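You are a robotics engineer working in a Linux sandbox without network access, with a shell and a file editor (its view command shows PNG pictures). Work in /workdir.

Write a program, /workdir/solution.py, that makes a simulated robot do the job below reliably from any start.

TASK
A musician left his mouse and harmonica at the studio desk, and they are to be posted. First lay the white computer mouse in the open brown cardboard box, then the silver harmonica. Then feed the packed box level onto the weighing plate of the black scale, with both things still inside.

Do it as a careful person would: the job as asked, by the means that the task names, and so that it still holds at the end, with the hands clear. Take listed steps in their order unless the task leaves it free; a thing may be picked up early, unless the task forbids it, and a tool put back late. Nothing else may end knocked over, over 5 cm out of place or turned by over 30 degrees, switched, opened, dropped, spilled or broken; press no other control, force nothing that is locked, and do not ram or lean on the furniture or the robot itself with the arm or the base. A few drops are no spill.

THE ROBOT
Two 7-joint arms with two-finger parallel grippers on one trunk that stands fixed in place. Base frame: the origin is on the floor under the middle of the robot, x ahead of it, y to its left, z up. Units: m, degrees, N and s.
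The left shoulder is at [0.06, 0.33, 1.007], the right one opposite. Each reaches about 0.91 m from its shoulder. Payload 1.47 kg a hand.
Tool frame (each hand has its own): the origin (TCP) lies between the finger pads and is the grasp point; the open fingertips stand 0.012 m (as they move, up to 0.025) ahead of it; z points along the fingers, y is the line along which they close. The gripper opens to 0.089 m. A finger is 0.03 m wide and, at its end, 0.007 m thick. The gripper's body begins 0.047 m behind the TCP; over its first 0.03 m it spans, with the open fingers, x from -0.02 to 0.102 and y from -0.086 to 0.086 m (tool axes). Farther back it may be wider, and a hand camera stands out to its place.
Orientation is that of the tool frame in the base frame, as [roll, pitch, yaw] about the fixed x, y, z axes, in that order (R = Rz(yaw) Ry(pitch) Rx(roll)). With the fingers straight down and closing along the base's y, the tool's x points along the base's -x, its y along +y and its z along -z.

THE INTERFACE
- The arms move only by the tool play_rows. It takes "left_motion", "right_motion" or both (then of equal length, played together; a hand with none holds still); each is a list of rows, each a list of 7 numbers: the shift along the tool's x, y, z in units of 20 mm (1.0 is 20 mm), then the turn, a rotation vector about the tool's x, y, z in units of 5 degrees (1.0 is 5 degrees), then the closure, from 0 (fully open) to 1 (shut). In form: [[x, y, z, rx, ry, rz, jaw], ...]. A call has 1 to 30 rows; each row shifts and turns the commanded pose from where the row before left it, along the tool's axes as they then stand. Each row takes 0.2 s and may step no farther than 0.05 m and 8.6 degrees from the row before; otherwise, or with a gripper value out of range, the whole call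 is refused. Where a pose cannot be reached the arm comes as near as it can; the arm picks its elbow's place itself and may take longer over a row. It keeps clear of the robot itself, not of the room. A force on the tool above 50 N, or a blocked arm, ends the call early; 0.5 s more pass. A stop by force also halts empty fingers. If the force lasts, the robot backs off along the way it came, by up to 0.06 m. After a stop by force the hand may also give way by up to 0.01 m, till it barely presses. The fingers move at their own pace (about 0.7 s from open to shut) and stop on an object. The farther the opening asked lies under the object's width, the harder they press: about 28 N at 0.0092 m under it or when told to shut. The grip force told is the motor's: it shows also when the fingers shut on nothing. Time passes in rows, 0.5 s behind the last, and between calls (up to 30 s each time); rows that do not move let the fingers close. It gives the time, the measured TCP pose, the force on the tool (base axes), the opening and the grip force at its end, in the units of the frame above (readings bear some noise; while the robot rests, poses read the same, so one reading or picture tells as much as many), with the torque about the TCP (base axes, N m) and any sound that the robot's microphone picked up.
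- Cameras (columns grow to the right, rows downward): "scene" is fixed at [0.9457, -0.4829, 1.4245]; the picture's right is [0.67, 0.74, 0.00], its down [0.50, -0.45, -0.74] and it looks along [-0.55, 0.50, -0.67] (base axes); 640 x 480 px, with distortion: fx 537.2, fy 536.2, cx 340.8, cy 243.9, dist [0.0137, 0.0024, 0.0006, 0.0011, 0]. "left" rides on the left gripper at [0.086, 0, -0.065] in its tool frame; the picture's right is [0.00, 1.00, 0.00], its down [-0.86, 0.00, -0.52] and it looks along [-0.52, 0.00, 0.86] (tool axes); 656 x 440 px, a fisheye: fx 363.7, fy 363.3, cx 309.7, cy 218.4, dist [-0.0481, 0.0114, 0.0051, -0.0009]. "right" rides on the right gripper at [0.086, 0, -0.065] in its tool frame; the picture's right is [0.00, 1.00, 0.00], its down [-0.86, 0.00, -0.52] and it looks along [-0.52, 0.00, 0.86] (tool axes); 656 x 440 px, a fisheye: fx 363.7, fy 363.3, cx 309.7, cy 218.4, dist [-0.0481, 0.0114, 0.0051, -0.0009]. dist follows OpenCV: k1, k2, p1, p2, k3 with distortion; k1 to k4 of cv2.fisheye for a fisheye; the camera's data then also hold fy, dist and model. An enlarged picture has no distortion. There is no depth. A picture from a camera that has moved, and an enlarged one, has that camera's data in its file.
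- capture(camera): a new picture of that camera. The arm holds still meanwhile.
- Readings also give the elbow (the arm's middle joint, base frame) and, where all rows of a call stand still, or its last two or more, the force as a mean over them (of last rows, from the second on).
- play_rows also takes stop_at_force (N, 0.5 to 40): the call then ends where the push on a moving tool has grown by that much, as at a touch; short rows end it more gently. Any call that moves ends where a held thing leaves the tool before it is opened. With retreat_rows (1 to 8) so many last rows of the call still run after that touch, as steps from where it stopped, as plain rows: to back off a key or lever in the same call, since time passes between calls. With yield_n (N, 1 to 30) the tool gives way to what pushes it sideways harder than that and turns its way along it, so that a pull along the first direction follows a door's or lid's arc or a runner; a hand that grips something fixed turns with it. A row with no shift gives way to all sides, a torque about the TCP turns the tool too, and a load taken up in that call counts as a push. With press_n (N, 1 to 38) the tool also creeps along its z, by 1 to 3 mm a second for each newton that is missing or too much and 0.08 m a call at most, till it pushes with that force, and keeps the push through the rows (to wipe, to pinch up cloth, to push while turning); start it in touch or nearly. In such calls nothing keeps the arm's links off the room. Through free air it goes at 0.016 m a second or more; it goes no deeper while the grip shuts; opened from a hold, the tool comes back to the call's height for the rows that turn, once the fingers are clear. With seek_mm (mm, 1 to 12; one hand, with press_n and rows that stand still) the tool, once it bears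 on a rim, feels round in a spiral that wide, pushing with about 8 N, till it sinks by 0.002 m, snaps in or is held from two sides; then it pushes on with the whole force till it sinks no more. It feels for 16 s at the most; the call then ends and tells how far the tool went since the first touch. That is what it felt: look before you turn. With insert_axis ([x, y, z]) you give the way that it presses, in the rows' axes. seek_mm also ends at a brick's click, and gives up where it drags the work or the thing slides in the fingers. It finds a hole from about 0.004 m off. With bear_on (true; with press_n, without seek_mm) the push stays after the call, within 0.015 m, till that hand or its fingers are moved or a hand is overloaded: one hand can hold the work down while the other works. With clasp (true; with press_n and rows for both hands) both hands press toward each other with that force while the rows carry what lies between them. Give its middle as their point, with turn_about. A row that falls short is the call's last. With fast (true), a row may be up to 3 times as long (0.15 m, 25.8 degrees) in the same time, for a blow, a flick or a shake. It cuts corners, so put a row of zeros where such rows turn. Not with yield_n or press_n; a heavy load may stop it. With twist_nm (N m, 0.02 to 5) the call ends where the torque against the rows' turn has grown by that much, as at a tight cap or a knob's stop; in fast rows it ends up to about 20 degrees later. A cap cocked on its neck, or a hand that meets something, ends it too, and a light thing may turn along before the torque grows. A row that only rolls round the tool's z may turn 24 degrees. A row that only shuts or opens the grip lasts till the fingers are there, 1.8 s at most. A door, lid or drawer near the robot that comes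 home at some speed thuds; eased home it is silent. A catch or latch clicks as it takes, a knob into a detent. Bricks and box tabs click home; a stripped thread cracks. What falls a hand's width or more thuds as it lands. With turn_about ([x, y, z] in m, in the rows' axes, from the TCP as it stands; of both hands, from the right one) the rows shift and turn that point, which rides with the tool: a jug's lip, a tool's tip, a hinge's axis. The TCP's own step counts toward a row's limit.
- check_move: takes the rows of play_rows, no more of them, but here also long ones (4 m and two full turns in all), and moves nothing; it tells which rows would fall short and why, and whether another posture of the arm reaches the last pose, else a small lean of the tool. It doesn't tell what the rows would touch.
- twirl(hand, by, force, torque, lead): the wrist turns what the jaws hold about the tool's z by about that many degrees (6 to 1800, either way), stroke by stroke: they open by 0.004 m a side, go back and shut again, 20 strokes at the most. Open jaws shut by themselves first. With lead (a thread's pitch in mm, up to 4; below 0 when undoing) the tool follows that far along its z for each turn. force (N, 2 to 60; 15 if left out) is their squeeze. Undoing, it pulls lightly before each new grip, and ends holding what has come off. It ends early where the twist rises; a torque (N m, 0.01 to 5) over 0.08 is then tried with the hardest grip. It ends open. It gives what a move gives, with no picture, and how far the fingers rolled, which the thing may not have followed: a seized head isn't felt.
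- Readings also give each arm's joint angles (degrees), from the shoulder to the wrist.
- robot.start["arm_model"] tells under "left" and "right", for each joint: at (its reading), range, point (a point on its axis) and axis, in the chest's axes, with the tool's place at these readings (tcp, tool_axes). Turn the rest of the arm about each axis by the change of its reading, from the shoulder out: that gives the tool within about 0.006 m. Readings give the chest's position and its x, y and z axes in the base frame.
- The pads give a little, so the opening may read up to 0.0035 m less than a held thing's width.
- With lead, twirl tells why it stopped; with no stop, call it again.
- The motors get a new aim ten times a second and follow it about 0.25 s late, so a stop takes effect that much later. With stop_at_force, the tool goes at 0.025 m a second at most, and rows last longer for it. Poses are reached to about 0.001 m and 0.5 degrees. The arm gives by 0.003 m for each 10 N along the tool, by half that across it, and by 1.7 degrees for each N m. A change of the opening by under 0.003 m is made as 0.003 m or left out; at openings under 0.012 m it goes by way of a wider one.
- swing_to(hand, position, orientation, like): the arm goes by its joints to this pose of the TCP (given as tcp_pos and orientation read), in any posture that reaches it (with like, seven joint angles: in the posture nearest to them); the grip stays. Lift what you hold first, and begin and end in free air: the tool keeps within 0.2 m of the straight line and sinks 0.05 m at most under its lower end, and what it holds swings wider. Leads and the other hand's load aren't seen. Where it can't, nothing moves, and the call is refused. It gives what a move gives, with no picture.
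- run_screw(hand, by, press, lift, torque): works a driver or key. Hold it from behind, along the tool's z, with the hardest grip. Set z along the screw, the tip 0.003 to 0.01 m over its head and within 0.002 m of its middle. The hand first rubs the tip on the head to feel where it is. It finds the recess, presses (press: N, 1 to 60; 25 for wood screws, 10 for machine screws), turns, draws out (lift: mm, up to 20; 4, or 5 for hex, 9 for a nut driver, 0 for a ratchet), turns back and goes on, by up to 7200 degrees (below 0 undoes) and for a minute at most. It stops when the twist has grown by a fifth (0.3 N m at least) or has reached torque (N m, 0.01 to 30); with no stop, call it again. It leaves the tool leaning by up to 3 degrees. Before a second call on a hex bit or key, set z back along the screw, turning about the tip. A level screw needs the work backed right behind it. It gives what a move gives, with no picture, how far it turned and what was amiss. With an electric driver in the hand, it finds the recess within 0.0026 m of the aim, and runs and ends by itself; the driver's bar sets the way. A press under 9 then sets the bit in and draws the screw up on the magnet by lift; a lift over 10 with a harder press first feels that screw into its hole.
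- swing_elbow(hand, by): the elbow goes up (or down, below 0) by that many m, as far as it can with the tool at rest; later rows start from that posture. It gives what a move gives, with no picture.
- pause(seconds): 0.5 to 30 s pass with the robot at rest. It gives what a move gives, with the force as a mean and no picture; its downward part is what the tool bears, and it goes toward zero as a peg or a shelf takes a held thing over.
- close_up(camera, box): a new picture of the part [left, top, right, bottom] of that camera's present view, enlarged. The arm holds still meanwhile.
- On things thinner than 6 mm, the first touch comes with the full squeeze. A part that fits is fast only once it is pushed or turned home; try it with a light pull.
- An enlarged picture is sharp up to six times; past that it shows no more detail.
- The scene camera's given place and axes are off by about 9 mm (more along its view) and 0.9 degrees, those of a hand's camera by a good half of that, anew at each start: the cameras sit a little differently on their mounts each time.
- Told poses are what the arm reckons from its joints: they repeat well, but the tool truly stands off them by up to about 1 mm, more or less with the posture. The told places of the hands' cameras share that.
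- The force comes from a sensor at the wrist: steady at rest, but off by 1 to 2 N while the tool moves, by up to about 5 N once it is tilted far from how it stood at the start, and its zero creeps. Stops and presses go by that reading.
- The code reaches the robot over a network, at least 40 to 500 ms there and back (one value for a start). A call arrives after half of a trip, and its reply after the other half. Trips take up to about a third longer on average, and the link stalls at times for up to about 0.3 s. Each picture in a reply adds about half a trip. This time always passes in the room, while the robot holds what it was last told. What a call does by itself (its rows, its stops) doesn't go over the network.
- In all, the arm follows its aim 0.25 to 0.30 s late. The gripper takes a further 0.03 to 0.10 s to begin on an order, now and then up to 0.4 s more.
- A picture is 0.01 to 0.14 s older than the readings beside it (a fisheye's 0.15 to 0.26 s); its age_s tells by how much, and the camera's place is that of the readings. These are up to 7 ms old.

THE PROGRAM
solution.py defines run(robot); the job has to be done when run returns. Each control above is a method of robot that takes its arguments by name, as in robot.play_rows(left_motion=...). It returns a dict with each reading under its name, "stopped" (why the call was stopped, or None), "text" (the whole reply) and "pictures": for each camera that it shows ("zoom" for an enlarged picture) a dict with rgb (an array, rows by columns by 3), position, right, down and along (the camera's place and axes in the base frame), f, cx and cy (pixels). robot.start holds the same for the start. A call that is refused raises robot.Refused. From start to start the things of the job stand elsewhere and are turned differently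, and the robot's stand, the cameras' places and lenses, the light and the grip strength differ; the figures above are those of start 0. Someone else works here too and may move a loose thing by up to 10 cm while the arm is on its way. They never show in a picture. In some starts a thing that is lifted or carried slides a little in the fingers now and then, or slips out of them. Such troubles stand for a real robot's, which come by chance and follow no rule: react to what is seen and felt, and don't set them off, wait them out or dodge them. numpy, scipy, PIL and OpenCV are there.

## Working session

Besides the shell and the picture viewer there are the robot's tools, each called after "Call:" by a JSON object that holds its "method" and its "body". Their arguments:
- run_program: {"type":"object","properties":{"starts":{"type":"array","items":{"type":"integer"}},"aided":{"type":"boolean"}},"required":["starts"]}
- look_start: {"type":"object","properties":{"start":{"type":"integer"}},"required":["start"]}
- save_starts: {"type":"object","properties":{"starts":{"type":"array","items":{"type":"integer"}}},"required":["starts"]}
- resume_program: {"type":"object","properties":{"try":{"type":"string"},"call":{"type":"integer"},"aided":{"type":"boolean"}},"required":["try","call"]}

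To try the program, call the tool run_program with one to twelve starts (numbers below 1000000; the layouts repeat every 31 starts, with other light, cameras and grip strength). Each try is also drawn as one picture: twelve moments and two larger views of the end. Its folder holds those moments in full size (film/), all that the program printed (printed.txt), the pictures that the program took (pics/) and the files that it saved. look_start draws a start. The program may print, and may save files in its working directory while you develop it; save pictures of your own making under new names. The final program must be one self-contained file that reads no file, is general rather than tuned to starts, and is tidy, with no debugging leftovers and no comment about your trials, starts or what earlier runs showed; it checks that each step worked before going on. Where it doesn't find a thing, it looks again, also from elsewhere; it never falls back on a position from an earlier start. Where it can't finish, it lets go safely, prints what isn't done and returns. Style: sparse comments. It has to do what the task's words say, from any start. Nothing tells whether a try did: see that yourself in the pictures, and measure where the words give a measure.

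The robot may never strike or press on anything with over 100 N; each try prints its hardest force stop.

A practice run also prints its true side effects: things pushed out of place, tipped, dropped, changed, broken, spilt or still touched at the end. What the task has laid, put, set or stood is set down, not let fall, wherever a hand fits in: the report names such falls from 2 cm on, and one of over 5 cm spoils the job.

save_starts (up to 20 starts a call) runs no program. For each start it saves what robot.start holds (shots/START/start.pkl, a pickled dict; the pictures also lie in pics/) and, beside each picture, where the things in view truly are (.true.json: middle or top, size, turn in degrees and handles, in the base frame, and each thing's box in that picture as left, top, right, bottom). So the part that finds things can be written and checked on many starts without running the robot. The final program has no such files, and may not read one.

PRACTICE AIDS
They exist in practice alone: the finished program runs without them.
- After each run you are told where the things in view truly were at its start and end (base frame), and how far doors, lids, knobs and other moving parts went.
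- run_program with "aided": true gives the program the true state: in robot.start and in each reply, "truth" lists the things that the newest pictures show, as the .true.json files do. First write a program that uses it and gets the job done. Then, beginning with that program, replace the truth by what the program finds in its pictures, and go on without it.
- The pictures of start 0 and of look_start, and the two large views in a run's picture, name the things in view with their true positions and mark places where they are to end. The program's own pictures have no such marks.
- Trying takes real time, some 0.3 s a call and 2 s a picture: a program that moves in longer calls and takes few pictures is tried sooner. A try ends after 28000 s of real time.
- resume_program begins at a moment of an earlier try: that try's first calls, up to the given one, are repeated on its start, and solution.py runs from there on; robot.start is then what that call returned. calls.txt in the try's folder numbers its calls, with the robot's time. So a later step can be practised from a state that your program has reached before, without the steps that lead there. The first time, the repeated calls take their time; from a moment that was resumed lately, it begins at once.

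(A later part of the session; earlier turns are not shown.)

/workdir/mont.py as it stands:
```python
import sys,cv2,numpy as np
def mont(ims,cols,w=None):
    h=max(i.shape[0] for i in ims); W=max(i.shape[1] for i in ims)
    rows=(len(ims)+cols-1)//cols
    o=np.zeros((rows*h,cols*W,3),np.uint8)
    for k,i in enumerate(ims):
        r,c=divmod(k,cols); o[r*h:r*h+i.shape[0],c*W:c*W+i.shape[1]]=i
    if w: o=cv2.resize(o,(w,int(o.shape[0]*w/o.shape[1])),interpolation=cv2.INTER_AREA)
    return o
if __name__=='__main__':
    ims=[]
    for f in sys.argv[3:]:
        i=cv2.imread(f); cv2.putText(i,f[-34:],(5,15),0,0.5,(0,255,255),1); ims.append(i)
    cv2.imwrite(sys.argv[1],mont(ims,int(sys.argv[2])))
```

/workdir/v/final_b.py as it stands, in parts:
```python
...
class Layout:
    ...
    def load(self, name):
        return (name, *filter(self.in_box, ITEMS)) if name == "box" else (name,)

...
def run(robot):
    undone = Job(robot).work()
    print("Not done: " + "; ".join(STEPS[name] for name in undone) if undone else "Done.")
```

Call:
{"method": "run_program", "body": {"starts": [112,113,114,115,116,117,118,119,120,121,122,123]}}

```text
start 112: the program ran to its end; ended at 196 s after 83 calls; force stops 0; side effects: none; picture: runs/023_start112/film.png
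truly, at the start (base frame, m): computer mouse middle [0.565, 0.175, 0.776], turned -78.0 degrees; mailing box top [0.505, -0.069, 0.763], turned -1.0 degrees; harmonica middle [0.663, -0.165, 0.769], turned -126.0 degrees; mailing box middle [0.505, -0.069, 0.78], turned -1.0 degrees; kitchen scale pan top [0.568, -0.35, 0.778], turned -90.0 degrees; computer keyboard middle [0.588, 0.512, 0.765], turned -87.0 degrees; kitchen scale tare button middle [0.464, -0.405, 0.779], slid to -0.0 (shut 0.0, open 0.002); kitchen scale middle [0.55, -0.35, 0.769], turned -90.0 degrees; modeller preset dial middle [0.809, 0.509, 0.833], turned to 0.0 degrees (shut 0.0, open 160.0); midi keyboard tray middle [0.641, 0.573, 0.64], slid to 0.0 (shut 0.0, open 0.22); modeller store button middle [0.814, 0.442, 0.839], slid to -0.0 (shut 0.0, open 0.003); modeller drive knob middle [0.809, 0.427, 0.789], turned to 135.0 degrees (shut 0.0, open 270.0); modeller bass knob middle [0.809, 0.395, 0.789], turned to 135.0 degrees (shut 0.0, open 270.0)
truly, at the end (base frame, m): computer mouse middle [0.564, -0.376, 0.794], turned 88.0 degrees; mailing box top [0.566, -0.349, 0.781], turned 90.0 degrees; harmonica middle [0.563, -0.306, 0.79], turned 0.0 degrees; mailing box middle [0.566, -0.349, 0.798], turned 90.0 degrees; kitchen scale pan top [0.568, -0.35, 0.778], turned -90.0 degrees; round mouse pad middle [0.587, 0.185, 0.761], turned -90.0 degrees; kitchen scale middle [0.55, -0.35, 0.769], turned -90.0 degrees; small video monitor middle [0.717, 0.052, 0.838], turned -92.0 degrees; kitchen scale tare button middle [0.464, -0.405, 0.779], slid to -0.0 (shut 0.0, open 0.002); computer power button middle [0.814, -0.206, 0.844], slid to -0.0 (shut 0.0, open 0.003)
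truly, parts that move: kitchen scale tare button slides from 0 (shut) to 2 (open) mm: -0 at the start, -0 to -0 on the way, -0 at the end; modeller preset dial turns from 0 (shut) to 160 (open) degrees: 0 at the start, 0 to 0 on the way, 0 at the end; midi keyboard tray slides from 0 (shut) to 220 (open) mm: 0 at the start, 0 to 0 on the way, 0 at the end; modeller store button slides from 0 (shut) to 3 (open) mm: -0 at the start, -0 to -0 on the way, -0 at the end; modeller drive knob turns from 0 (shut) to 270 (open) degrees: 135 at the start, 135 to 135 on the way, 135 at the end; modeller bass knob turns from 0 (shut) to 270 (open) degrees: 135 at the start, 135 to 135 on the way, 135 at the end; computer power button slides from 0 (shut) to 3 (open) mm: -0 at the start, -0 to -0 on the way, -0 at the end; modeller power button slides from 0 (shut) to 3 (open) mm: -0 at the start, -0 to -0 on the way, -0 at the end
Done.

start 113: the program ran to its end; ended at 148 s after 79 calls; force stops 0; side effects: none; picture: runs/023_start113/film.png
truly, at the start (base frame, m): computer mouse middle [0.515, 0.275, 0.776], turned -78.0 degrees; mailing box top [0.452, 0.013, 0.763], turned 35.0 degrees; harmonica middle [0.712, -0.069, 0.769], turned 144.0 degrees; mailing box middle [0.452, 0.013, 0.78], turned 35.0 degrees; kitchen scale pan top [0.518, -0.25, 0.778], turned -90.0 degrees; round mouse pad middle [0.537, 0.285, 0.761], turned -90.0 degrees; small video monitor middle [0.667, 0.152, 0.838], turned -92.0 degrees; kitchen scale tare button middle [0.414, -0.305, 0.779], slid to -0.0 (shut 0.0, open 0.002); kitchen scale middle [0.5, -0.25, 0.769], turned -90.0 degrees; first red patch lead plug middle [0.66, -0.323, 0.766], turned -1.0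 degrees; modeller level knob middle [0.759, 0.431, 0.789], turned to 135.0 degrees (shut 0.0, open 270.0); computer power button middle [0.764, -0.106, 0.844], slid to -0.0 (shut 0.0, open 0.003); pen cup middle [0.9, 0.115, 0.94], turned -90.0 degrees; modeller treble knob middle [0.759, 0.463, 0.789], turned to 135.0 degrees (shut 0.0, open 270.0); computer record button middle [0.764, -0.106, 0.797], slid to -0.0 (shut 0.0, open 0.003)
truly, at the end (base frame, m): computer mouse middle [0.518, -0.22, 0.794], turned -91.0 degrees; mailing box top [0.518, -0.248, 0.781], turned 90.0 degrees; harmonica middle [0.521, -0.294, 0.79], turned -180.0 degrees; mailing box middle [0.518, -0.248, 0.798], turned 90.0 degrees; kitchen scale pan top [0.518, -0.25, 0.778], turned -90.0 degrees; kitchen scale middle [0.5, -0.25, 0.769], turned -90.0 degrees; kitchen scale tare button middle [0.414, -0.305, 0.779], slid to -0.0 (shut 0.0, open 0.002); small video monitor middle [0.667, 0.152, 0.838], turned -92.0 degrees; round mouse pad middle [0.537, 0.285, 0.761], turned -90.0 degrees; computer power button middle [0.764, -0.106, 0.844], slid to -0.0 (shut 0.0, open 0.003); first red patch lead plug middle [0.66, -0.323, 0.766], turned -1.0 degrees
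truly, parts that move: kitchen scale tare button slides from 0 (shut) to 2 (open) mm: -0 at the start, -0 to -0 on the way, -0 at the end; modeller level knob turns from 0 (shut) to 270 (open) degrees: 135 at the start, 135 to 135 on the way, 135 at the end; computer power button slides from 0 (shut) to 3 (open) mm: -0 at the start, -0 to -0 on the way, -0 at the end; modeller treble knob turns from 0 (shut) to 270 (open) degrees: 135 at the start, 135 to 135 on the way, 135 at the end; computer record button slides from 0 (shut) to 3 (open) mm: -0 at the start, -0 to -0 on the way, -0 at the end; modeller bass knob turns from 0 (shut) to 270 (open) degrees: 135 at the start, 135 to 135 on the way, 135 at the end; modeller store button slides from 0 (shut) to 3 (open) mm: -0 at the start, -0 to -0 on the way, -0 at the end; modeller drive knob turns from 0 (shut) to 270 (open) degrees: 135 at the start, 135 to 135 on the way, 135 at the end
Done.

start 114: the program ran to its end; ended at 153 s after 79 calls; force stops 0; side effects: none; picture: runs/023_start114/film.png
truly, at the start (base frame, m): computer mouse middle [0.565, 0.225, 0.776], turned -78.0 degrees; mailing box top [0.545, -0.004, 0.763], turned -123.0 degrees; harmonica middle [0.669, -0.164, 0.769], turned 166.0 degrees; mailing box middle [0.545, -0.004, 0.78], turned -123.0 degrees; kitchen scale pan top [0.568, -0.3, 0.778], turned -90.0 degrees; kitchen scale tare button middle [0.464, -0.355, 0.779], slid to -0.0 (shut 0.0, open 0.002); kitchen scale middle [0.55, -0.3, 0.769], turned -90.0 degrees; round mouse pad middle [0.587, 0.235, 0.761], turned -90.0 degrees; small video monitor middle [0.717, 0.102, 0.838], turned -92.0 degrees; computer power button middle [0.814, -0.156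, 0.844], slid to -0.0 (shut 0.0, open 0.003); first red patch lead plug middle [0.71, -0.373, 0.766], turned -1.0 degrees
truly, at the end (base frame, m): computer mouse middle [0.571, -0.268, 0.794], turned -90.0 degrees; mailing box top [0.568, -0.298, 0.781], turned -90.0 degrees; harmonica middle [0.569, -0.344, 0.79], turned -179.0 degrees; mailing box middle [0.568, -0.298, 0.798], turned -90.0 degrees; kitchen scale pan top [0.568, -0.3, 0.778], turned -90.0 degrees; round mouse pad middle [0.587, 0.235, 0.761], turned -90.0 degrees; kitchen scale middle [0.55, -0.3, 0.769], turned -90.0 degrees; small video monitor middle [0.717, 0.102, 0.838], turned -92.0 degrees; kitchen scale tare button middle [0.464, -0.355, 0.779], slid to -0.0 (shut 0.0, open 0.002); computer power button middle [0.814, -0.156, 0.844], slid to -0.0 (shut 0.0, open 0.003)
truly, parts that move: kitchen scale tare button slides from 0 (shut) to 2 (open) mm: -0 at the start, -0 to -0 on the way, -0 at the end; computer power button slides from 0 (shut) to 3 (open) mm: -0 at the start, -0 to -0 on the way, -0 at the end; modeller power button slides from 0 (shut) to 3 (open) mm: -0 at the start, -0 to -0 on the way, -0 at the end; modeller level knob turns from 0 (shut) to 270 (open) degrees: 135 at the start, 135 to 135 on the way, 135 at the end; modeller treble knob turns from 0 (shut) to 270 (open) degrees: 135 at the start, 135 to 135 on the way, 135 at the end; modeller bass knob turns from 0 (shut) to 270 (open) degrees: 135 at the start, 135 to 135 on the way, 135 at the end; modeller store button slides from 0 (shut) to 3 (open) mm: -0 at the start, -0 to -0 on the way, -0 at the end; modeller drive knob turns from 0 (shut) to 270 (open) degrees: 135 at the start, 135 to 135 on the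 way, 135 at the end
Done.

start 115: the program ran to its end; ended at 264 s after 133 calls; force stops 0; side effects: none; picture: runs/023_start115/film.png
truly, at the start (base frame, m): computer mouse middle [0.515, 0.225, 0.776], turned -78.0 degrees; mailing box top [0.485, 0.013, 0.763], turned 180.0 degrees; harmonica middle [0.666, -0.197, 0.769], turned 60.0 degrees; mailing box middle [0.485, 0.013, 0.78], turned 180.0 degrees; kitchen scale pan top [0.518, -0.3, 0.778], turned -90.0 degrees; round mouse pad middle [0.537, 0.235, 0.761], turned -90.0 degrees; small video monitor middle [0.667, 0.102, 0.838], turned -92.0 degrees; kitchen scale middle [0.5, -0.3, 0.769], turned -90.0 degrees; kitchen scale tare button middle [0.414, -0.355, 0.779], slid to -0.0 (shut 0.0, open 0.002); computer power button middle [0.764, -0.156, 0.844], slid to -0.0 (shut 0.0, open 0.003); first red patch lead plug middle [0.66, -0.373, 0.766], turned -1.0 degrees; computer record button middle [0.764, -0.156, 0.797], slid to -0.0 (shut 0.0, open 0.003)
truly, at the end (base frame, m): computer mouse middle [0.511, -0.326, 0.794], turned 89.0 degrees; mailing box top [0.515, -0.296, 0.781], turned -90.0 degrees; harmonica middle [0.518, -0.252, 0.79], turned 179.0 degrees; mailing box middle [0.515, -0.296, 0.798], turned -90.0 degrees; kitchen scale pan top [0.518, -0.3, 0.778], turned -90.0 degrees; round mouse pad middle [0.537, 0.235, 0.761], turned -90.0 degrees; kitchen scale middle [0.5, -0.3, 0.769], turned -90.0 degrees; small video monitor middle [0.667, 0.102, 0.838], turned -92.0 degrees; kitchen scale tare button middle [0.414, -0.355, 0.779], slid to -0.0 (shut 0.0, open 0.002); computer power button middle [0.764, -0.156, 0.844], slid to -0.0 (shut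 0.0, open 0.003)
truly, parts that move: kitchen scale tare button slides from 0 (shut) to 2 (open) mm: -0 at the start, -0 to -0 on the way, -0 at the end; computer power button slides from 0 (shut) to 3 (open) mm: -0 at the start, -0 to -0 on the way, -0 at the end; computer record button slides from 0 (shut) to 3 (open) mm: -0 at the start, -0 to -0 on the way, -0 at the end; modeller level knob turns from 0 (shut) to 270 (open) degrees: 135 at the start, 135 to 135 on the way, 135 at the end; modeller treble knob turns from 0 (shut) to 270 (open) degrees: 135 at the start, 135 to 135 on the way, 135 at the end; modeller bass knob turns from 0 (shut) to 270 (open) degrees: 135 at the start, 135 to 135 on the way, 135 at the end; modeller store button slides from 0 (shut) to 3 (open) mm: -0 at the start, -0 to -0 on the way, -0 at the end; modeller drive knob turns from 0 (shut) to 270 (open) degrees: 135 at the start, 135 to 135 on the way, 135 at the end
Looking again: the harmonica does not seem to be between the fingers.
Looking again: the harmonica slipped out of the fingers.
Looking again: the harmonica slipped out of the fingers.
Done.

start 116: the program ran to its end; ended at 307 s after 117 calls; force stops 0; side effects: none; picture: runs/023_start116/film.png
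truly, at the start (base frame, m): computer mouse middle [0.615, 0.375, 0.776], turned -78.0 degrees; mailing box top [0.57, 0.088, 0.763], turned 9.0 degrees; harmonica middle [0.838, -0.07, 0.769], turned -73.0 degrees; mailing box middle [0.57, 0.088, 0.78], turned 9.0 degrees; kitchen scale pan top [0.618, -0.15, 0.778], turned -90.0 degrees; round mouse pad middle [0.637, 0.385, 0.761], turned -90.0 degrees; kitchen scale tare button middle [0.514, -0.205, 0.779], slid to -0.0 (shut 0.0, open 0.002); kitchen scale middle [0.6, -0.15, 0.769], turned -90.0 degrees; small video monitor middle [0.767, 0.253, 0.838], turned -92.0 degrees
truly, at the end (base frame, m): computer mouse middle [0.617, -0.183, 0.794], turned -91.0 degrees; mailing box top [0.617, -0.155, 0.781], turned -91.0 degrees; harmonica middle [0.619, -0.111, 0.793], turned 178.0 degrees; mailing box middle [0.617, -0.155, 0.798], turned -91.0 degrees; kitchen scale pan top [0.618, -0.15, 0.778], turned -90.0 degrees; kitchen scale tare button middle [0.514, -0.205, 0.779], slid to -0.0 (shut 0.0, open 0.002); kitchen scale middle [0.6, -0.15, 0.769], turned -90.0 degrees; small video monitor middle [0.767, 0.253, 0.838], turned -92.0 degrees; first red patch lead plug middle [0.76, -0.223, 0.766], turned -1.0 degrees; round mouse pad middle [0.637, 0.385, 0.761], turned -90.0 degrees
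truly, parts that move: kitchen scale tare button slides from 0 (shut) to 2 (open) mm: -0 at the start, -0 to -0 on the way, -0 at the end; modeller level knob turns from 0 (shut) to 270 (open) degrees: 135 at the start, 135 to 135 on the way, 135 at the end; modeller treble knob turns from 0 (shut) to 270 (open) degrees: 135 at the start, 135 to 135 on the way, 135 at the end; modeller bass knob turns from 0 (shut) to 270 (open) degrees: 135 at the start, 135 to 135 on the way, 135 at the end; modeller store button slides from 0 (shut) to 3 (open) mm: -0 at the start, -0 to -0 on the way, -0 at the end; modeller drive knob turns from 0 (shut) to 270 (open) degrees: 135 at the start, 135 to 135 on the way, 135 at the end; modeller preset dial turns from 0 (shut) to 160 (open) degrees: 0 at the start, 0 to 0 on the way, 0 at the end; computer power button slides from 0 (shut) to 3 (open) mm: -0 at the start, -0 to -0 on the way, -0 at the end
Looking again: the harmonica slipped out of the fingers.
Done.

start 117: the program ran to its end; ended at 158 s after 80 calls; force stops 0; side effects: none; picture: runs/023_start117/film.png
truly, at the start (base frame, m): computer mouse middle [0.565, 0.225, 0.776], turned -78.0 degrees; mailing box top [0.55, -0.03, 0.763], turned -90.0 degrees; harmonica middle [0.673, -0.097, 0.769], turned -55.0 degrees; mailing box middle [0.55, -0.03, 0.78], turned -90.0 degrees; kitchen scale pan top [0.568, -0.3, 0.778], turned -90.0 degrees; round mouse pad middle [0.587, 0.235, 0.761], turned -90.0 degrees; kitchen scale tare button middle [0.464, -0.355, 0.779], slid to -0.0 (shut 0.0, open 0.002); small video monitor middle [0.717, 0.102, 0.838], turned -92.0 degrees; kitchen scale middle [0.55, -0.3, 0.769], turned -90.0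 degrees
truly, at the end (base frame, m): computer mouse middle [0.571, -0.27, 0.794], turned -90.0 degrees; mailing box top [0.565, -0.3, 0.781], turned -90.0 degrees; harmonica middle [0.563, -0.345, 0.79], turned 0.0 degrees; mailing box middle [0.565, -0.3, 0.798], turned -90.0 degrees; kitchen scale pan top [0.568, -0.3, 0.778], turned -90.0 degrees; round mouse pad middle [0.587, 0.235, 0.761], turned -90.0 degrees; kitchen scale middle [0.55, -0.3, 0.769], turned -90.0 degrees; small video monitor middle [0.717, 0.102, 0.838], turned -92.0 degrees; kitchen scale tare button middle [0.464, -0.355, 0.779], slid to -0.0 (shut 0.0, open 0.002); computer power button middle [0.814, -0.156, 0.844], slid to -0.0 (shut 0.0, open 0.003)
truly, parts that move: kitchen scale tare button slides from 0 (shut) to 2 (open) mm: -0 at the start, -0 to -0 on the way, -0 at the end; computer power button slides from 0 (shut) to 3 (open) mm: -0 at the start, -0 to -0 on the way, -0 at the end; modeller power button slides from 0 (shut) to 3 (open) mm: -0 at the start, -0 to -0 on the way, -0 at the end; modeller level knob turns from 0 (shut) to 270 (open) degrees: 135 at the start, 135 to 135 on the way, 135 at the end; modeller treble knob turns from 0 (shut) to 270 (open) degrees: 135 at the start, 135 to 135 on the way, 135 at the end; modeller bass knob turns from 0 (shut) to 270 (open) degrees: 135 at the start, 135 to 135 on the way, 135 at the end; modeller store button slides from 0 (shut) to 3 (open) mm: -0 at the start, -0 to -0 on the way, -0 at the end; modeller drive knob turns from 0 (shut) to 270 (open) degrees: 135 at the start, 135 to 135 on the way, 135 at the end
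Done.

start 118: the program ran to its end; ended at 217 s after 98 calls; force stops 0; side effects: none; picture: runs/023_start118/film.png
truly, at the start (base frame, m): computer mouse middle [0.515, 0.175, 0.776], turned -78.0 degrees; mailing box top [0.461, -0.05, 0.763], turned -64.0 degrees; harmonica middle [0.688, -0.253, 0.769], turned -112.0 degrees; mailing box middle [0.461, -0.05, 0.78], turned -64.0 degrees; kitchen scale pan top [0.518, -0.35, 0.778], turned -90.0 degrees; kitchen scale tare button middle [0.414, -0.405, 0.779], slid to -0.0 (shut 0.0, open 0.002); kitchen scale middle [0.5, -0.35, 0.769], turned -90.0 degrees; round mouse pad middle [0.537, 0.185, 0.761], turned -90.0 degrees; small video monitor middle [0.667, 0.052, 0.838], turned -92.0 degrees; first red patch lead plug middle [0.66, -0.423, 0.766], turned -1.0 degrees; first blue patch lead plug middle [0.73, -0.433, 0.766], turned -1.0 degrees; computer power button middle [0.764, -0.206, 0.844], slid to -0.0 (shut 0.0, open 0.003); red patch lead middle [0.68, -0.59, 0.764]; computer record button middle [0.764, -0.206, 0.797], slid to -0.0 (shut 0.0, open 0.003); blue patch lead middle [0.75, -0.6, 0.764]
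truly, at the end (base frame, m): computer mouse middle [0.515, -0.32, 0.794], turned -93.0 degrees; mailing box top [0.517, -0.347, 0.781], turned -90.0 degrees; harmonica middle [0.517, -0.392, 0.79], turned 179.0 degrees; mailing box middle [0.517, -0.347, 0.798], turned -90.0 degrees; kitchen scale pan top [0.518, -0.35, 0.778], turned -90.0 degrees; round mouse pad middle [0.537, 0.185, 0.761], turned -90.0 degrees; kitchen scale middle [0.5, -0.35, 0.769], turned -90.0 degrees; small video monitor middle [0.667, 0.052, 0.838], turned -92.0 degrees; kitchen scale tare button middle [0.414, -0.405, 0.779], slid to -0.0 (shut 0.0, open 0.002); computer power button middle [0.764, -0.206, 0.844], slid to -0.0 (shut 0.0, open 0.003)
truly, parts that move: kitchen scale tare button slides from 0 (shut) to 2 (open) mm: -0 at the start, -0 to -0 on the way, -0 at the end; computer power button slides from 0 (shut) to 3 (open) mm: -0 at the start, -0 to -0 on the way, -0 at the end; computer record button slides from 0 (shut) to 3 (open) mm: -0 at the start, -0 to -0 on the way, -0 at the end; modeller power button slides from 0 (shut) to 3 (open) mm: -0 at the start, -0 to -0 on the way, -0 at the end; modeller level knob turns from 0 (shut) to 270 (open) degrees: 135 at the start, 135 to 135 on the way, 135 at the end; modeller treble knob turns from 0 (shut) to 270 (open) degrees: 135 at the start, 135 to 135 on the way, 135 at the end; modeller bass knob turns from 0 (shut) to 270 (open) degrees: 135 at the start, 135 to 135 on the way, 135 at the end; modeller store button slides from 0 (shut) to 3 (open) mm: -0 at the start, -0 to -0 on the way, -0 at the end
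Looking again: the box slipped out of the fingers.
Done.

start 119: the program ran to its end; ended at 188 s after 86 calls; force stops 0; side effects: none; picture: runs/023_start119/film.png
truly, at the start (base frame, m): computer mouse middle [0.365, 0.225, 0.776], turned -78.0 degrees; mailing box top [0.323, -0.085, 0.763], turned -10.0 degrees; harmonica middle [0.574, -0.208, 0.769], turned -124.0 degrees; mailing box middle [0.323, -0.085, 0.78], turned -10.0 degrees; kitchen scale pan top [0.368, -0.3, 0.778], turned -90.0 degrees; small video monitor middle [0.517, 0.102, 0.838], turned -92.0 degrees; kitchen scale middle [0.35, -0.3, 0.769], turned -90.0 degrees; first red patch lead plug middle [0.51, -0.373, 0.766], turned -1.0 degrees; kitchen scale tare button middle [0.264, -0.355, 0.779], slid to -0.0 (shut 0.0, open 0.002); computer power button middle [0.614, -0.156, 0.844], slid to -0.0 (shut 0.0, open 0.003); pen cup middle [0.75, 0.065, 0.94], turned -90.0 degrees; first blue patch lead plug middle [0.58, -0.383, 0.766], turned -1.0 degrees; round mouse pad middle [0.387, 0.235, 0.761], turned -90.0 degrees; computer record button middle [0.614, -0.156, 0.797], slid to -0.0 (shut 0.0, open 0.003); red patch lead middle [0.53, -0.54, 0.764]; cable tester test button middle [0.692, -0.47, 0.814], slid to -0.0 (shut 0.0, open 0.003)
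truly, at the end (base frame, m): computer mouse middle [0.366, -0.272, 0.794], turned -90.0 degrees; mailing box top [0.363, -0.295, 0.781], turned -90.0 degrees; harmonica middle [0.367, -0.336, 0.79], turned 179.0 degrees; mailing box middle [0.363, -0.295, 0.798], turned -90.0 degrees; kitchen scale pan top [0.368, -0.3, 0.778], turned -90.0 degrees; small video monitor middle [0.517, 0.102, 0.838], turned -92.0 degrees; computer power button middle [0.614, -0.156, 0.844], slid to -0.0 (shut 0.0, open 0.003); computer record button middle [0.614, -0.156, 0.797], slid to -0.0 (shut 0.0, open 0.003); round mouse pad middle [0.387, 0.235, 0.761], turned -90.0 degrees; kitchen scale middle [0.35, -0.3, 0.769], turned -90.0 degrees; curved screen middle [0.745, 0.457, 1.101], turned -90.0 degrees; pen cup middle [0.75, 0.065, 0.94], turned -90.0 degrees; right monitor speaker middle [0.791, -0.125, 1.092], turned -104.0 degrees; computer keyboard middle [0.388, 0.562, 0.765], turned -87.0 degrees; modeller power button middle [0.614, 0.342, 0.799], slid to -0.0 (shut 0.0, open 0.003); kitchen scale tare button middle [0.264, -0.355, 0.779], slid to -0.0 (shut 0.0, open 0.002)
truly, parts that move: kitchen scale tare button slides from 0 (shut) to 2 (open) mm: -0 at the start, -0 to -0 on the way, -0 at the end; computer power button slides from 0 (shut) to 3 (open) mm: -0 at the start, -0 to -0 on the way, -0 at the end; computer record button slides from 0 (shut) to 3 (open) mm: -0 at the start, -0 to -0 on the way, -0 at the end; cable tester test button slides from 0 (shut) to 3 (open) mm: -0 at the start, -0 to -0 on the way, -0 at the end; modeller power button slides from 0 (shut) to 3 (open) mm: -0 at the start, -0 to -0 on the way, -0 at the end; modeller preset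 dial turns from 0 (shut) to 160 (open) degrees: 0 at the start, 0 to 0 on the way, 0 at the end; modeller store button slides from 0 (shut) to 3 (open) mm: -0 at the start, -0 to -0 on the way, -0 at the end; modeller drive knob turns from 0 (shut) to 270 (open) degrees: 135 at the start, 135 to 135 on the way, 135 at the end
Done.

start 120: the program ran to its end; ended at 165 s after 80 calls; force stops 0; side effects: none; picture: runs/023_start120/film.png
truly, at the start (base frame, m): computer mouse middle [0.565, 0.225, 0.776], turned -78.0 degrees; mailing box top [0.546, -0.071, 0.763], turned 71.0 degrees; harmonica middle [0.714, -0.13, 0.769], turned 69.0 degrees; mailing box middle [0.546, -0.071, 0.78], turned 71.0 degrees; kitchen scale pan top [0.568, -0.3, 0.778], turned -90.0 degrees; kitchen scale tare button middle [0.464, -0.355, 0.779], slid to -0.0 (shut 0.0, open 0.002); kitchen scale middle [0.55, -0.3, 0.769], turned -90.0 degrees; round mouse pad middle [0.587, 0.235, 0.761], turned -90.0 degrees; small video monitor middle [0.717, 0.102, 0.838], turned -92.0 degrees; first red patch lead plug middle [0.71, -0.373, 0.766], turned -1.0 degrees; computer power button middle [0.814, -0.156, 0.844], slid to -0.0 (shut 0.0, open 0.003)
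truly, at the end (base frame, m): computer mouse middle [0.584, -0.269, 0.794], turned -87.0 degrees; mailing box top [0.567, -0.298, 0.781], turned 91.0 degrees; harmonica middle [0.568, -0.343, 0.79], turned -177.0 degrees; mailing box middle [0.567, -0.298, 0.798], turned 91.0 degrees; kitchen scale pan top [0.568, -0.3, 0.778], turned -90.0 degrees; round mouse pad middle [0.587, 0.235, 0.761], turned -90.0 degrees; kitchen scale middle [0.55, -0.3, 0.769], turned -90.0 degrees; small video monitor middle [0.717, 0.102, 0.838], turned -92.0 degrees; kitchen scale tare button middle [0.464, -0.355, 0.779], slid to -0.0 (shut 0.0, open 0.002); computer power button middle [0.814, -0.156, 0.844], slid to -0.0 (shut 0.0, open 0.003)
truly, parts that move: kitchen scale tare button slides from 0 (shut) to 2 (open) mm: -0 at the start, -0 to -0 on the way, -0 at the end; computer power button slides from 0 (shut) to 3 (open) mm: -0 at the start, -0 to -0 on the way, -0 at the end; modeller power button slides from 0 (shut) to 3 (open) mm: -0 at the start, -0 to -0 on the way, -0 at the end; modeller level knob turns from 0 (shut) to 270 (open) degrees: 135 at the start, 135 to 135 on the way, 135 at the end; modeller treble knob turns from 0 (shut) to 270 (open) degrees: 135 at the start, 135 to 135 on the way, 135 at the end; modeller bass knob turns from 0 (shut) to 270 (open) degrees: 135 at the start, 135 to 135 on the way, 135 at the end; modeller store button slides from 0 (shut) to 3 (open) mm: -0 at the start, -0 to -0 on the way, -0 at the end; modeller drive knob turns from 0 (shut) to 270 (open) degrees: 135 at the start, 135 to 135 on the way, 135 at the end
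Done.

start 121: the program ran to its end; ended at 294 s after 115 calls; force stops 0; side effects: none; picture: runs/023_start121/film.png
truly, at the start (base frame, m): computer mouse middle [0.565, 0.225, 0.776], turned -78.0 degrees; mailing box top [0.497, -0.026, 0.763], turned 80.0 degrees; harmonica middle [0.767, -0.103, 0.769], turned -143.0 degrees; mailing box middle [0.497, -0.026, 0.78], turned 80.0 degrees; kitchen scale pan top [0.568, -0.3, 0.778], turned -90.0 degrees; kitchen scale tare button middle [0.464, -0.355, 0.779], slid to -0.0 (shut 0.0, open 0.002); kitchen scale middle [0.55, -0.3, 0.769], turned -90.0 degrees; first red patch lead plug middle [0.71, -0.373, 0.766], turned -1.0 degrees; computer keyboard middle [0.588, 0.562, 0.765], turned -87.0 degrees; computer power button middle [0.814, -0.156, 0.844], slid to -0.0 (shut 0.0, open 0.003); first blue patch lead plug middle [0.78, -0.383, 0.766], turned -1.0 degrees; computer record button middle [0.814, -0.156, 0.797], slid to -0.0 (shut 0.0, open 0.003); red patch lead middle [0.73, -0.54, 0.764]
truly, at the end (base frame, m): computer mouse middle [0.569, -0.27, 0.794], turned -89.0 degrees; mailing box top [0.566, -0.298, 0.781], turned 90.0 degrees; harmonica middle [0.568, -0.342, 0.79], turned 0.0 degrees; mailing box middle [0.566, -0.298, 0.798], turned 90.0 degrees; kitchen scale pan top [0.568, -0.3, 0.778], turned -90.0 degrees; round mouse pad middle [0.587, 0.235, 0.761], turned -90.0 degrees; kitchen scale middle [0.55, -0.3, 0.769], turned -90.0 degrees; small video monitor middle [0.717, 0.102, 0.838], turned -92.0 degrees; kitchen scale tare button middle [0.464, -0.355, 0.779], slid to -0.0 (shut 0.0, open 0.002); computer power button middle [0.814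, -0.156, 0.844], slid to -0.0 (shut 0.0, open 0.003)
truly, parts that move: kitchen scale tare button slides from 0 (shut) to 2 (open) mm: -0 at the start, -0 to -0 on the way, -0 at the end; computer power button slides from 0 (shut) to 3 (open) mm: -0 at the start, -0 to -0 on the way, -0 at the end; computer record button slides from 0 (shut) to 3 (open) mm: -0 at the start, -0 to -0 on the way, -0 at the end; modeller power button slides from 0 (shut) to 3 (open) mm: -0 at the start, -0 to -0 on the way, -0 at the end; modeller level knob turns from 0 (shut) to 270 (open) degrees: 135 at the start, 135 to 135 on the way, 135 at the end; modeller treble knob turns from 0 (shut) to 270 (open) degrees: 135 at the start, 135 to 135 on the way, 135 at the end; modeller bass knob turns from 0 (shut) to 270 (open) degrees: 135 at the start, 135 to 135 on the way, 135 at the end; modeller store button slides from 0 (shut) to 3 (open) mm: -0 at the start, -0 to -0 on the way, -0 at the end
Looking again: the fingers missed the harmonica.
Looking again: the harmonica slipped out of the fingers.
Done.

start 122: the program ran to its end; ended at 171 s after 82 calls; force stops 0; side effects: none; picture: runs/023_start122/film.png
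truly, at the start (base frame, m): computer mouse middle [0.515, 0.175, 0.776], turned -78.0 degrees; mailing box top [0.511, -0.146, 0.763], turned -97.0 degrees; harmonica middle [0.705, -0.129, 0.769], turned 41.0 degrees; mailing box middle [0.511, -0.146, 0.78], turned -97.0 degrees; kitchen scale pan top [0.518, -0.35, 0.778], turned -90.0 degrees; kitchen scale middle [0.5, -0.35, 0.769], turned -90.0 degrees; kitchen scale tare button middle [0.414, -0.405, 0.779], slid to -0.0 (shut 0.0, open 0.002); first red patch lead plug middle [0.66, -0.423, 0.766], turned -1.0 degrees; computer power button middle [0.764, -0.206, 0.844], slid to -0.0 (shut 0.0, open 0.003); round mouse pad middle [0.537, 0.185, 0.761], turned -90.0 degrees; computer record button middle [0.764, -0.206, 0.797], slid to -0.0 (shut 0.0, open 0.003); first blue patch lead plug middle [0.73, -0.433, 0.766], turned -1.0 degrees; small video monitor middle [0.667, 0.052, 0.838], turned -92.0 degrees; red patch lead middle [0.68, -0.59, 0.764]
truly, at the end (base frame, m): computer mouse middle [0.512, -0.32, 0.794], turned -88.0 degrees; mailing box top [0.518, -0.348, 0.781], turned -89.0 degrees; harmonica middle [0.519, -0.391, 0.79], turned -179.0 degrees; mailing box middle [0.518, -0.348, 0.798], turned -89.0 degrees; kitchen scale pan top [0.518, -0.35, 0.778], turned -90.0 degrees; round mouse pad middle [0.537, 0.185, 0.761], turned -90.0 degrees; small video monitor middle [0.667, 0.052, 0.838], turned -92.0 degrees; kitchen scale middle [0.5, -0.35, 0.769], turned -90.0 degrees; kitchen scale tare button middle [0.414, -0.405, 0.779], slid to -0.0 (shut 0.0, open 0.002); computer power button middle [0.764, -0.206, 0.844], slid to -0.0 (shut 0.0, open 0.003); curved screen middle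 [0.895, 0.407, 1.101], turned -90.0 degrees
truly, parts that move: kitchen scale tare button slides from 0 (shut) to 2 (open) mm: -0 at the start, -0 to -0 on the way, -0 at the end; computer power button slides from 0 (shut) to 3 (open) mm: -0 at the start, -0 to -0 on the way, -0 at the end; computer record button slides from 0 (shut) to 3 (open) mm: -0 at the start, -0 to -0 on the way, -0 at the end; modeller power button slides from 0 (shut) to 3 (open) mm: -0 at the start, -0 to -0 on the way, -0 at the end; modeller level knob turns from 0 (shut) to 270 (open) degrees: 135 at the start, 135 to 135 on the way, 135 at the end; modeller treble knob turns from 0 (shut) to 270 (open) degrees: 135 at the start, 135 to 135 on the way, 135 at the end; modeller bass knob turns from 0 (shut) to 270 (open) degrees: 135 at the start, 135 to 135 on the way, 135 at the end; modeller store button slides from 0 (shut) to 3 (open) mm: -0 at the start, -0 to -0 on the way, -0 at the end
Done.

start 123: the program ran to its end; ended at 181 s after 93 calls; force stops 0; side effects: none; picture: runs/023_start123/film.png
truly, at the start (base frame, m): computer mouse middle [0.565, 0.225, 0.776], turned -78.0 degrees; mailing box top [0.521, -0.003, 0.763], turned 87.0 degrees; harmonica middle [0.728, -0.152, 0.769], turned 6.0 degrees; mailing box middle [0.521, -0.003, 0.78], turned 87.0 degrees; kitchen scale pan top [0.568, -0.3, 0.778], turned -90.0 degrees; round mouse pad middle [0.587, 0.235, 0.761], turned -90.0 degrees; kitchen scale tare button middle [0.464, -0.355, 0.779], slid to -0.0 (shut 0.0, open 0.002); small video monitor middle [0.717, 0.102, 0.838], turned -92.0 degrees; kitchen scale middle [0.55, -0.3, 0.769], turned -90.0 degrees; modeller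 power button middle [0.814, 0.342, 0.799], slid to -0.0 (shut 0.0, open 0.003); modeller level knob middle [0.809, 0.381, 0.789], turned to 135.0 degrees (shut 0.0, open 270.0); modeller treble knob middle [0.809, 0.413, 0.789], turned to 135.0 degrees (shut 0.0, open 270.0); modeller bass knob middle [0.809, 0.445, 0.789], turned to 135.0 degrees (shut 0.0, open 270.0); modeller store button middle [0.814, 0.492, 0.839], slid to -0.0 (shut 0.0, open 0.003); curved screen middle [0.945, 0.457, 1.101], turned -90.0 degrees; modeller drive knob middle [0.809, 0.477, 0.789], turned to 135.0 degrees (shut 0.0, open 270.0)
truly, at the end (base frame, m): computer mouse middle [0.568, -0.27, 0.794], turned -89.0 degrees; mailing box top [0.566, -0.3, 0.781], turned 90.0 degrees; harmonica middle [0.564, -0.345, 0.79], turned -1.0 degrees; mailing box middle [0.566, -0.3, 0.798], turned 90.0 degrees; kitchen scale pan top [0.568, -0.3, 0.778], turned -90.0 degrees; round mouse pad middle [0.587, 0.235, 0.761], turned -90.0 degrees; kitchen scale middle [0.55, -0.3, 0.769], turned -90.0 degrees; small video monitor middle [0.717, 0.102, 0.838], turned -92.0 degrees; kitchen scale tare button middle [0.464, -0.355, 0.779], slid to -0.0 (shut 0.0, open 0.002); computer power button middle [0.814, -0.156, 0.844], slid to -0.0 (shut 0.0, open 0.003)
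truly, parts that move: kitchen scale tare button slides from 0 (shut) to 2 (open) mm: -0 at the start, -0 to -0 on the way, -0 at the end; modeller power button slides from 0 (shut) to 3 (open) mm: -0 at the start, -0 to -0 on the way, -0 at the end; modeller level knob turns from 0 (shut) to 270 (open) degrees: 135 at the start, 135 to 135 on the way, 135 at the end; modeller treble knob turns from 0 (shut) to 270 (open) degrees: 135 at the start, 135 to 135 on the way, 135 at the end; modeller bass knob turns from 0 (shut) to 270 (open) degrees: 135 at the start, 135 to 135 on the way, 135 at the end; modeller store button slides from 0 (shut) to 3 (open) mm: -0 at the start, -0 to -0 on the way, -0 at the end; modeller drive knob turns from 0 (shut) to 270 (open) degrees: 135 at the start, 135 to 135 on the way, 135 at the end; computer power button slides from 0 (shut) to 3 (open) mm: -0 at the start, -0 to -0 on the way, -0 at the end
Looking again: the harmonica does not seem to be between the fingers.
Done.
```

View /workdir/runs/023_start116/film.png

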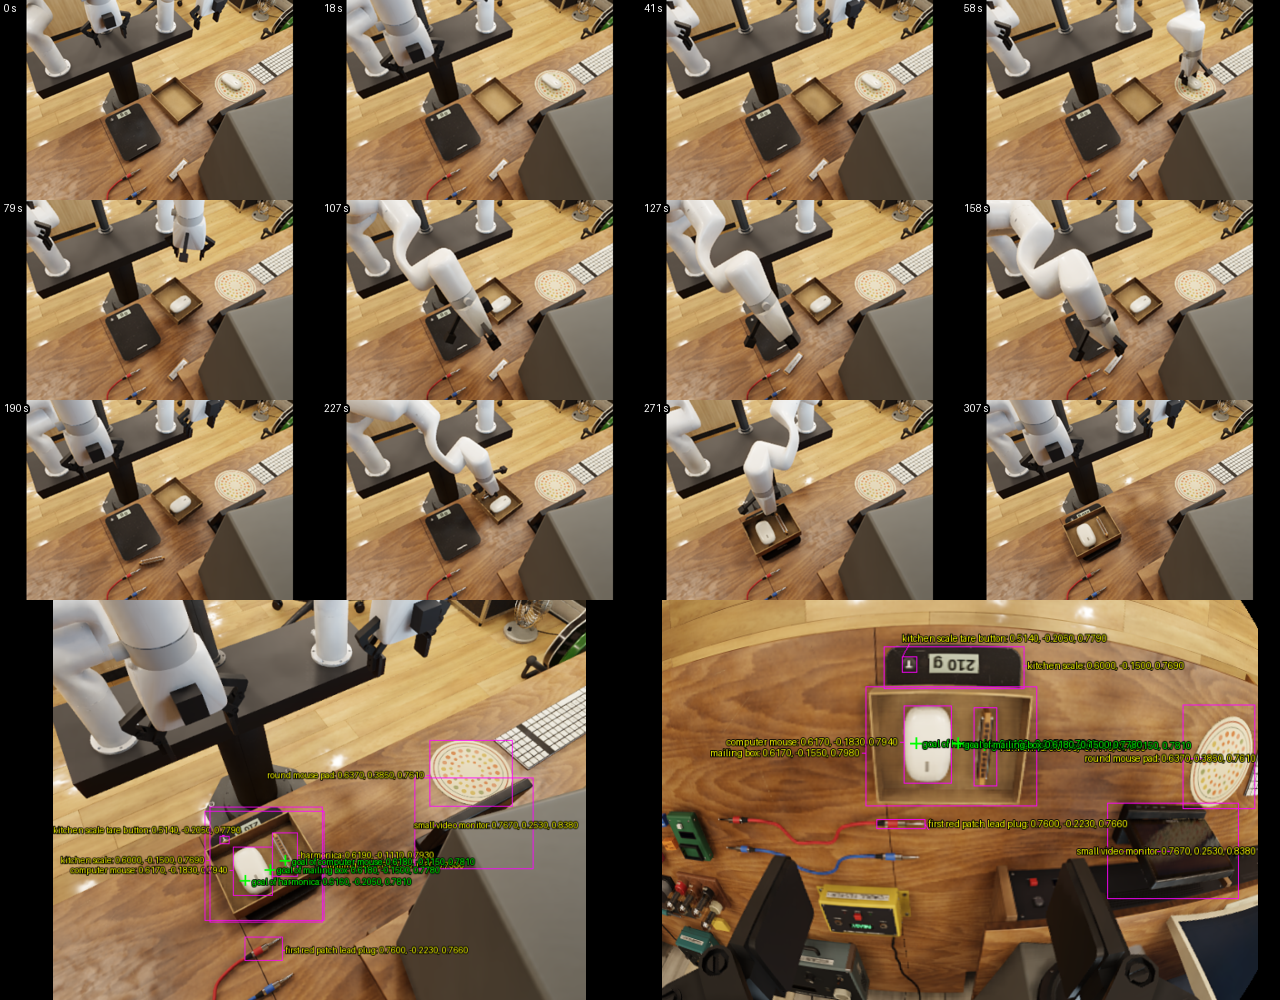

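```bash
cd /workdir && cat > t47.py <<'E'
import sys,glob,json,cv2,numpy as np
from mont import mont
def sheet(run,lo,hi):
    ims=[]
    for f in sorted(glob.glob(f'runs/{run}/pics/*.png')):
        n=int(f.split('/')[-1][:3]);p=json.load(open(f[:-3]+'json'))
        if lo<=n<=hi and 'scene' not in f and p['position'][2]<1.1:
            im=cv2.resize(cv2.imread(f),(328,220),interpolation=cv2.INTER_AREA);cv2.putText(im,run[-3:]+' '+f.split('/')[-1][:-4],(4,16),0,.5,(0,255,255),1);ims.append(im)
    return ims
if __name__=='__main__':
    ims=[]
    for a in sys.argv[1:]:
        r,lo,hi=a.split(':');ims+=sheet(r,int(lo),int(hi))[:8]
    cv2.imwrite('v/a.png',mont(ims,4))
E
python3 t47.py 019_start110:45:110 023_start121:45:110
```

```text
(no output)
```

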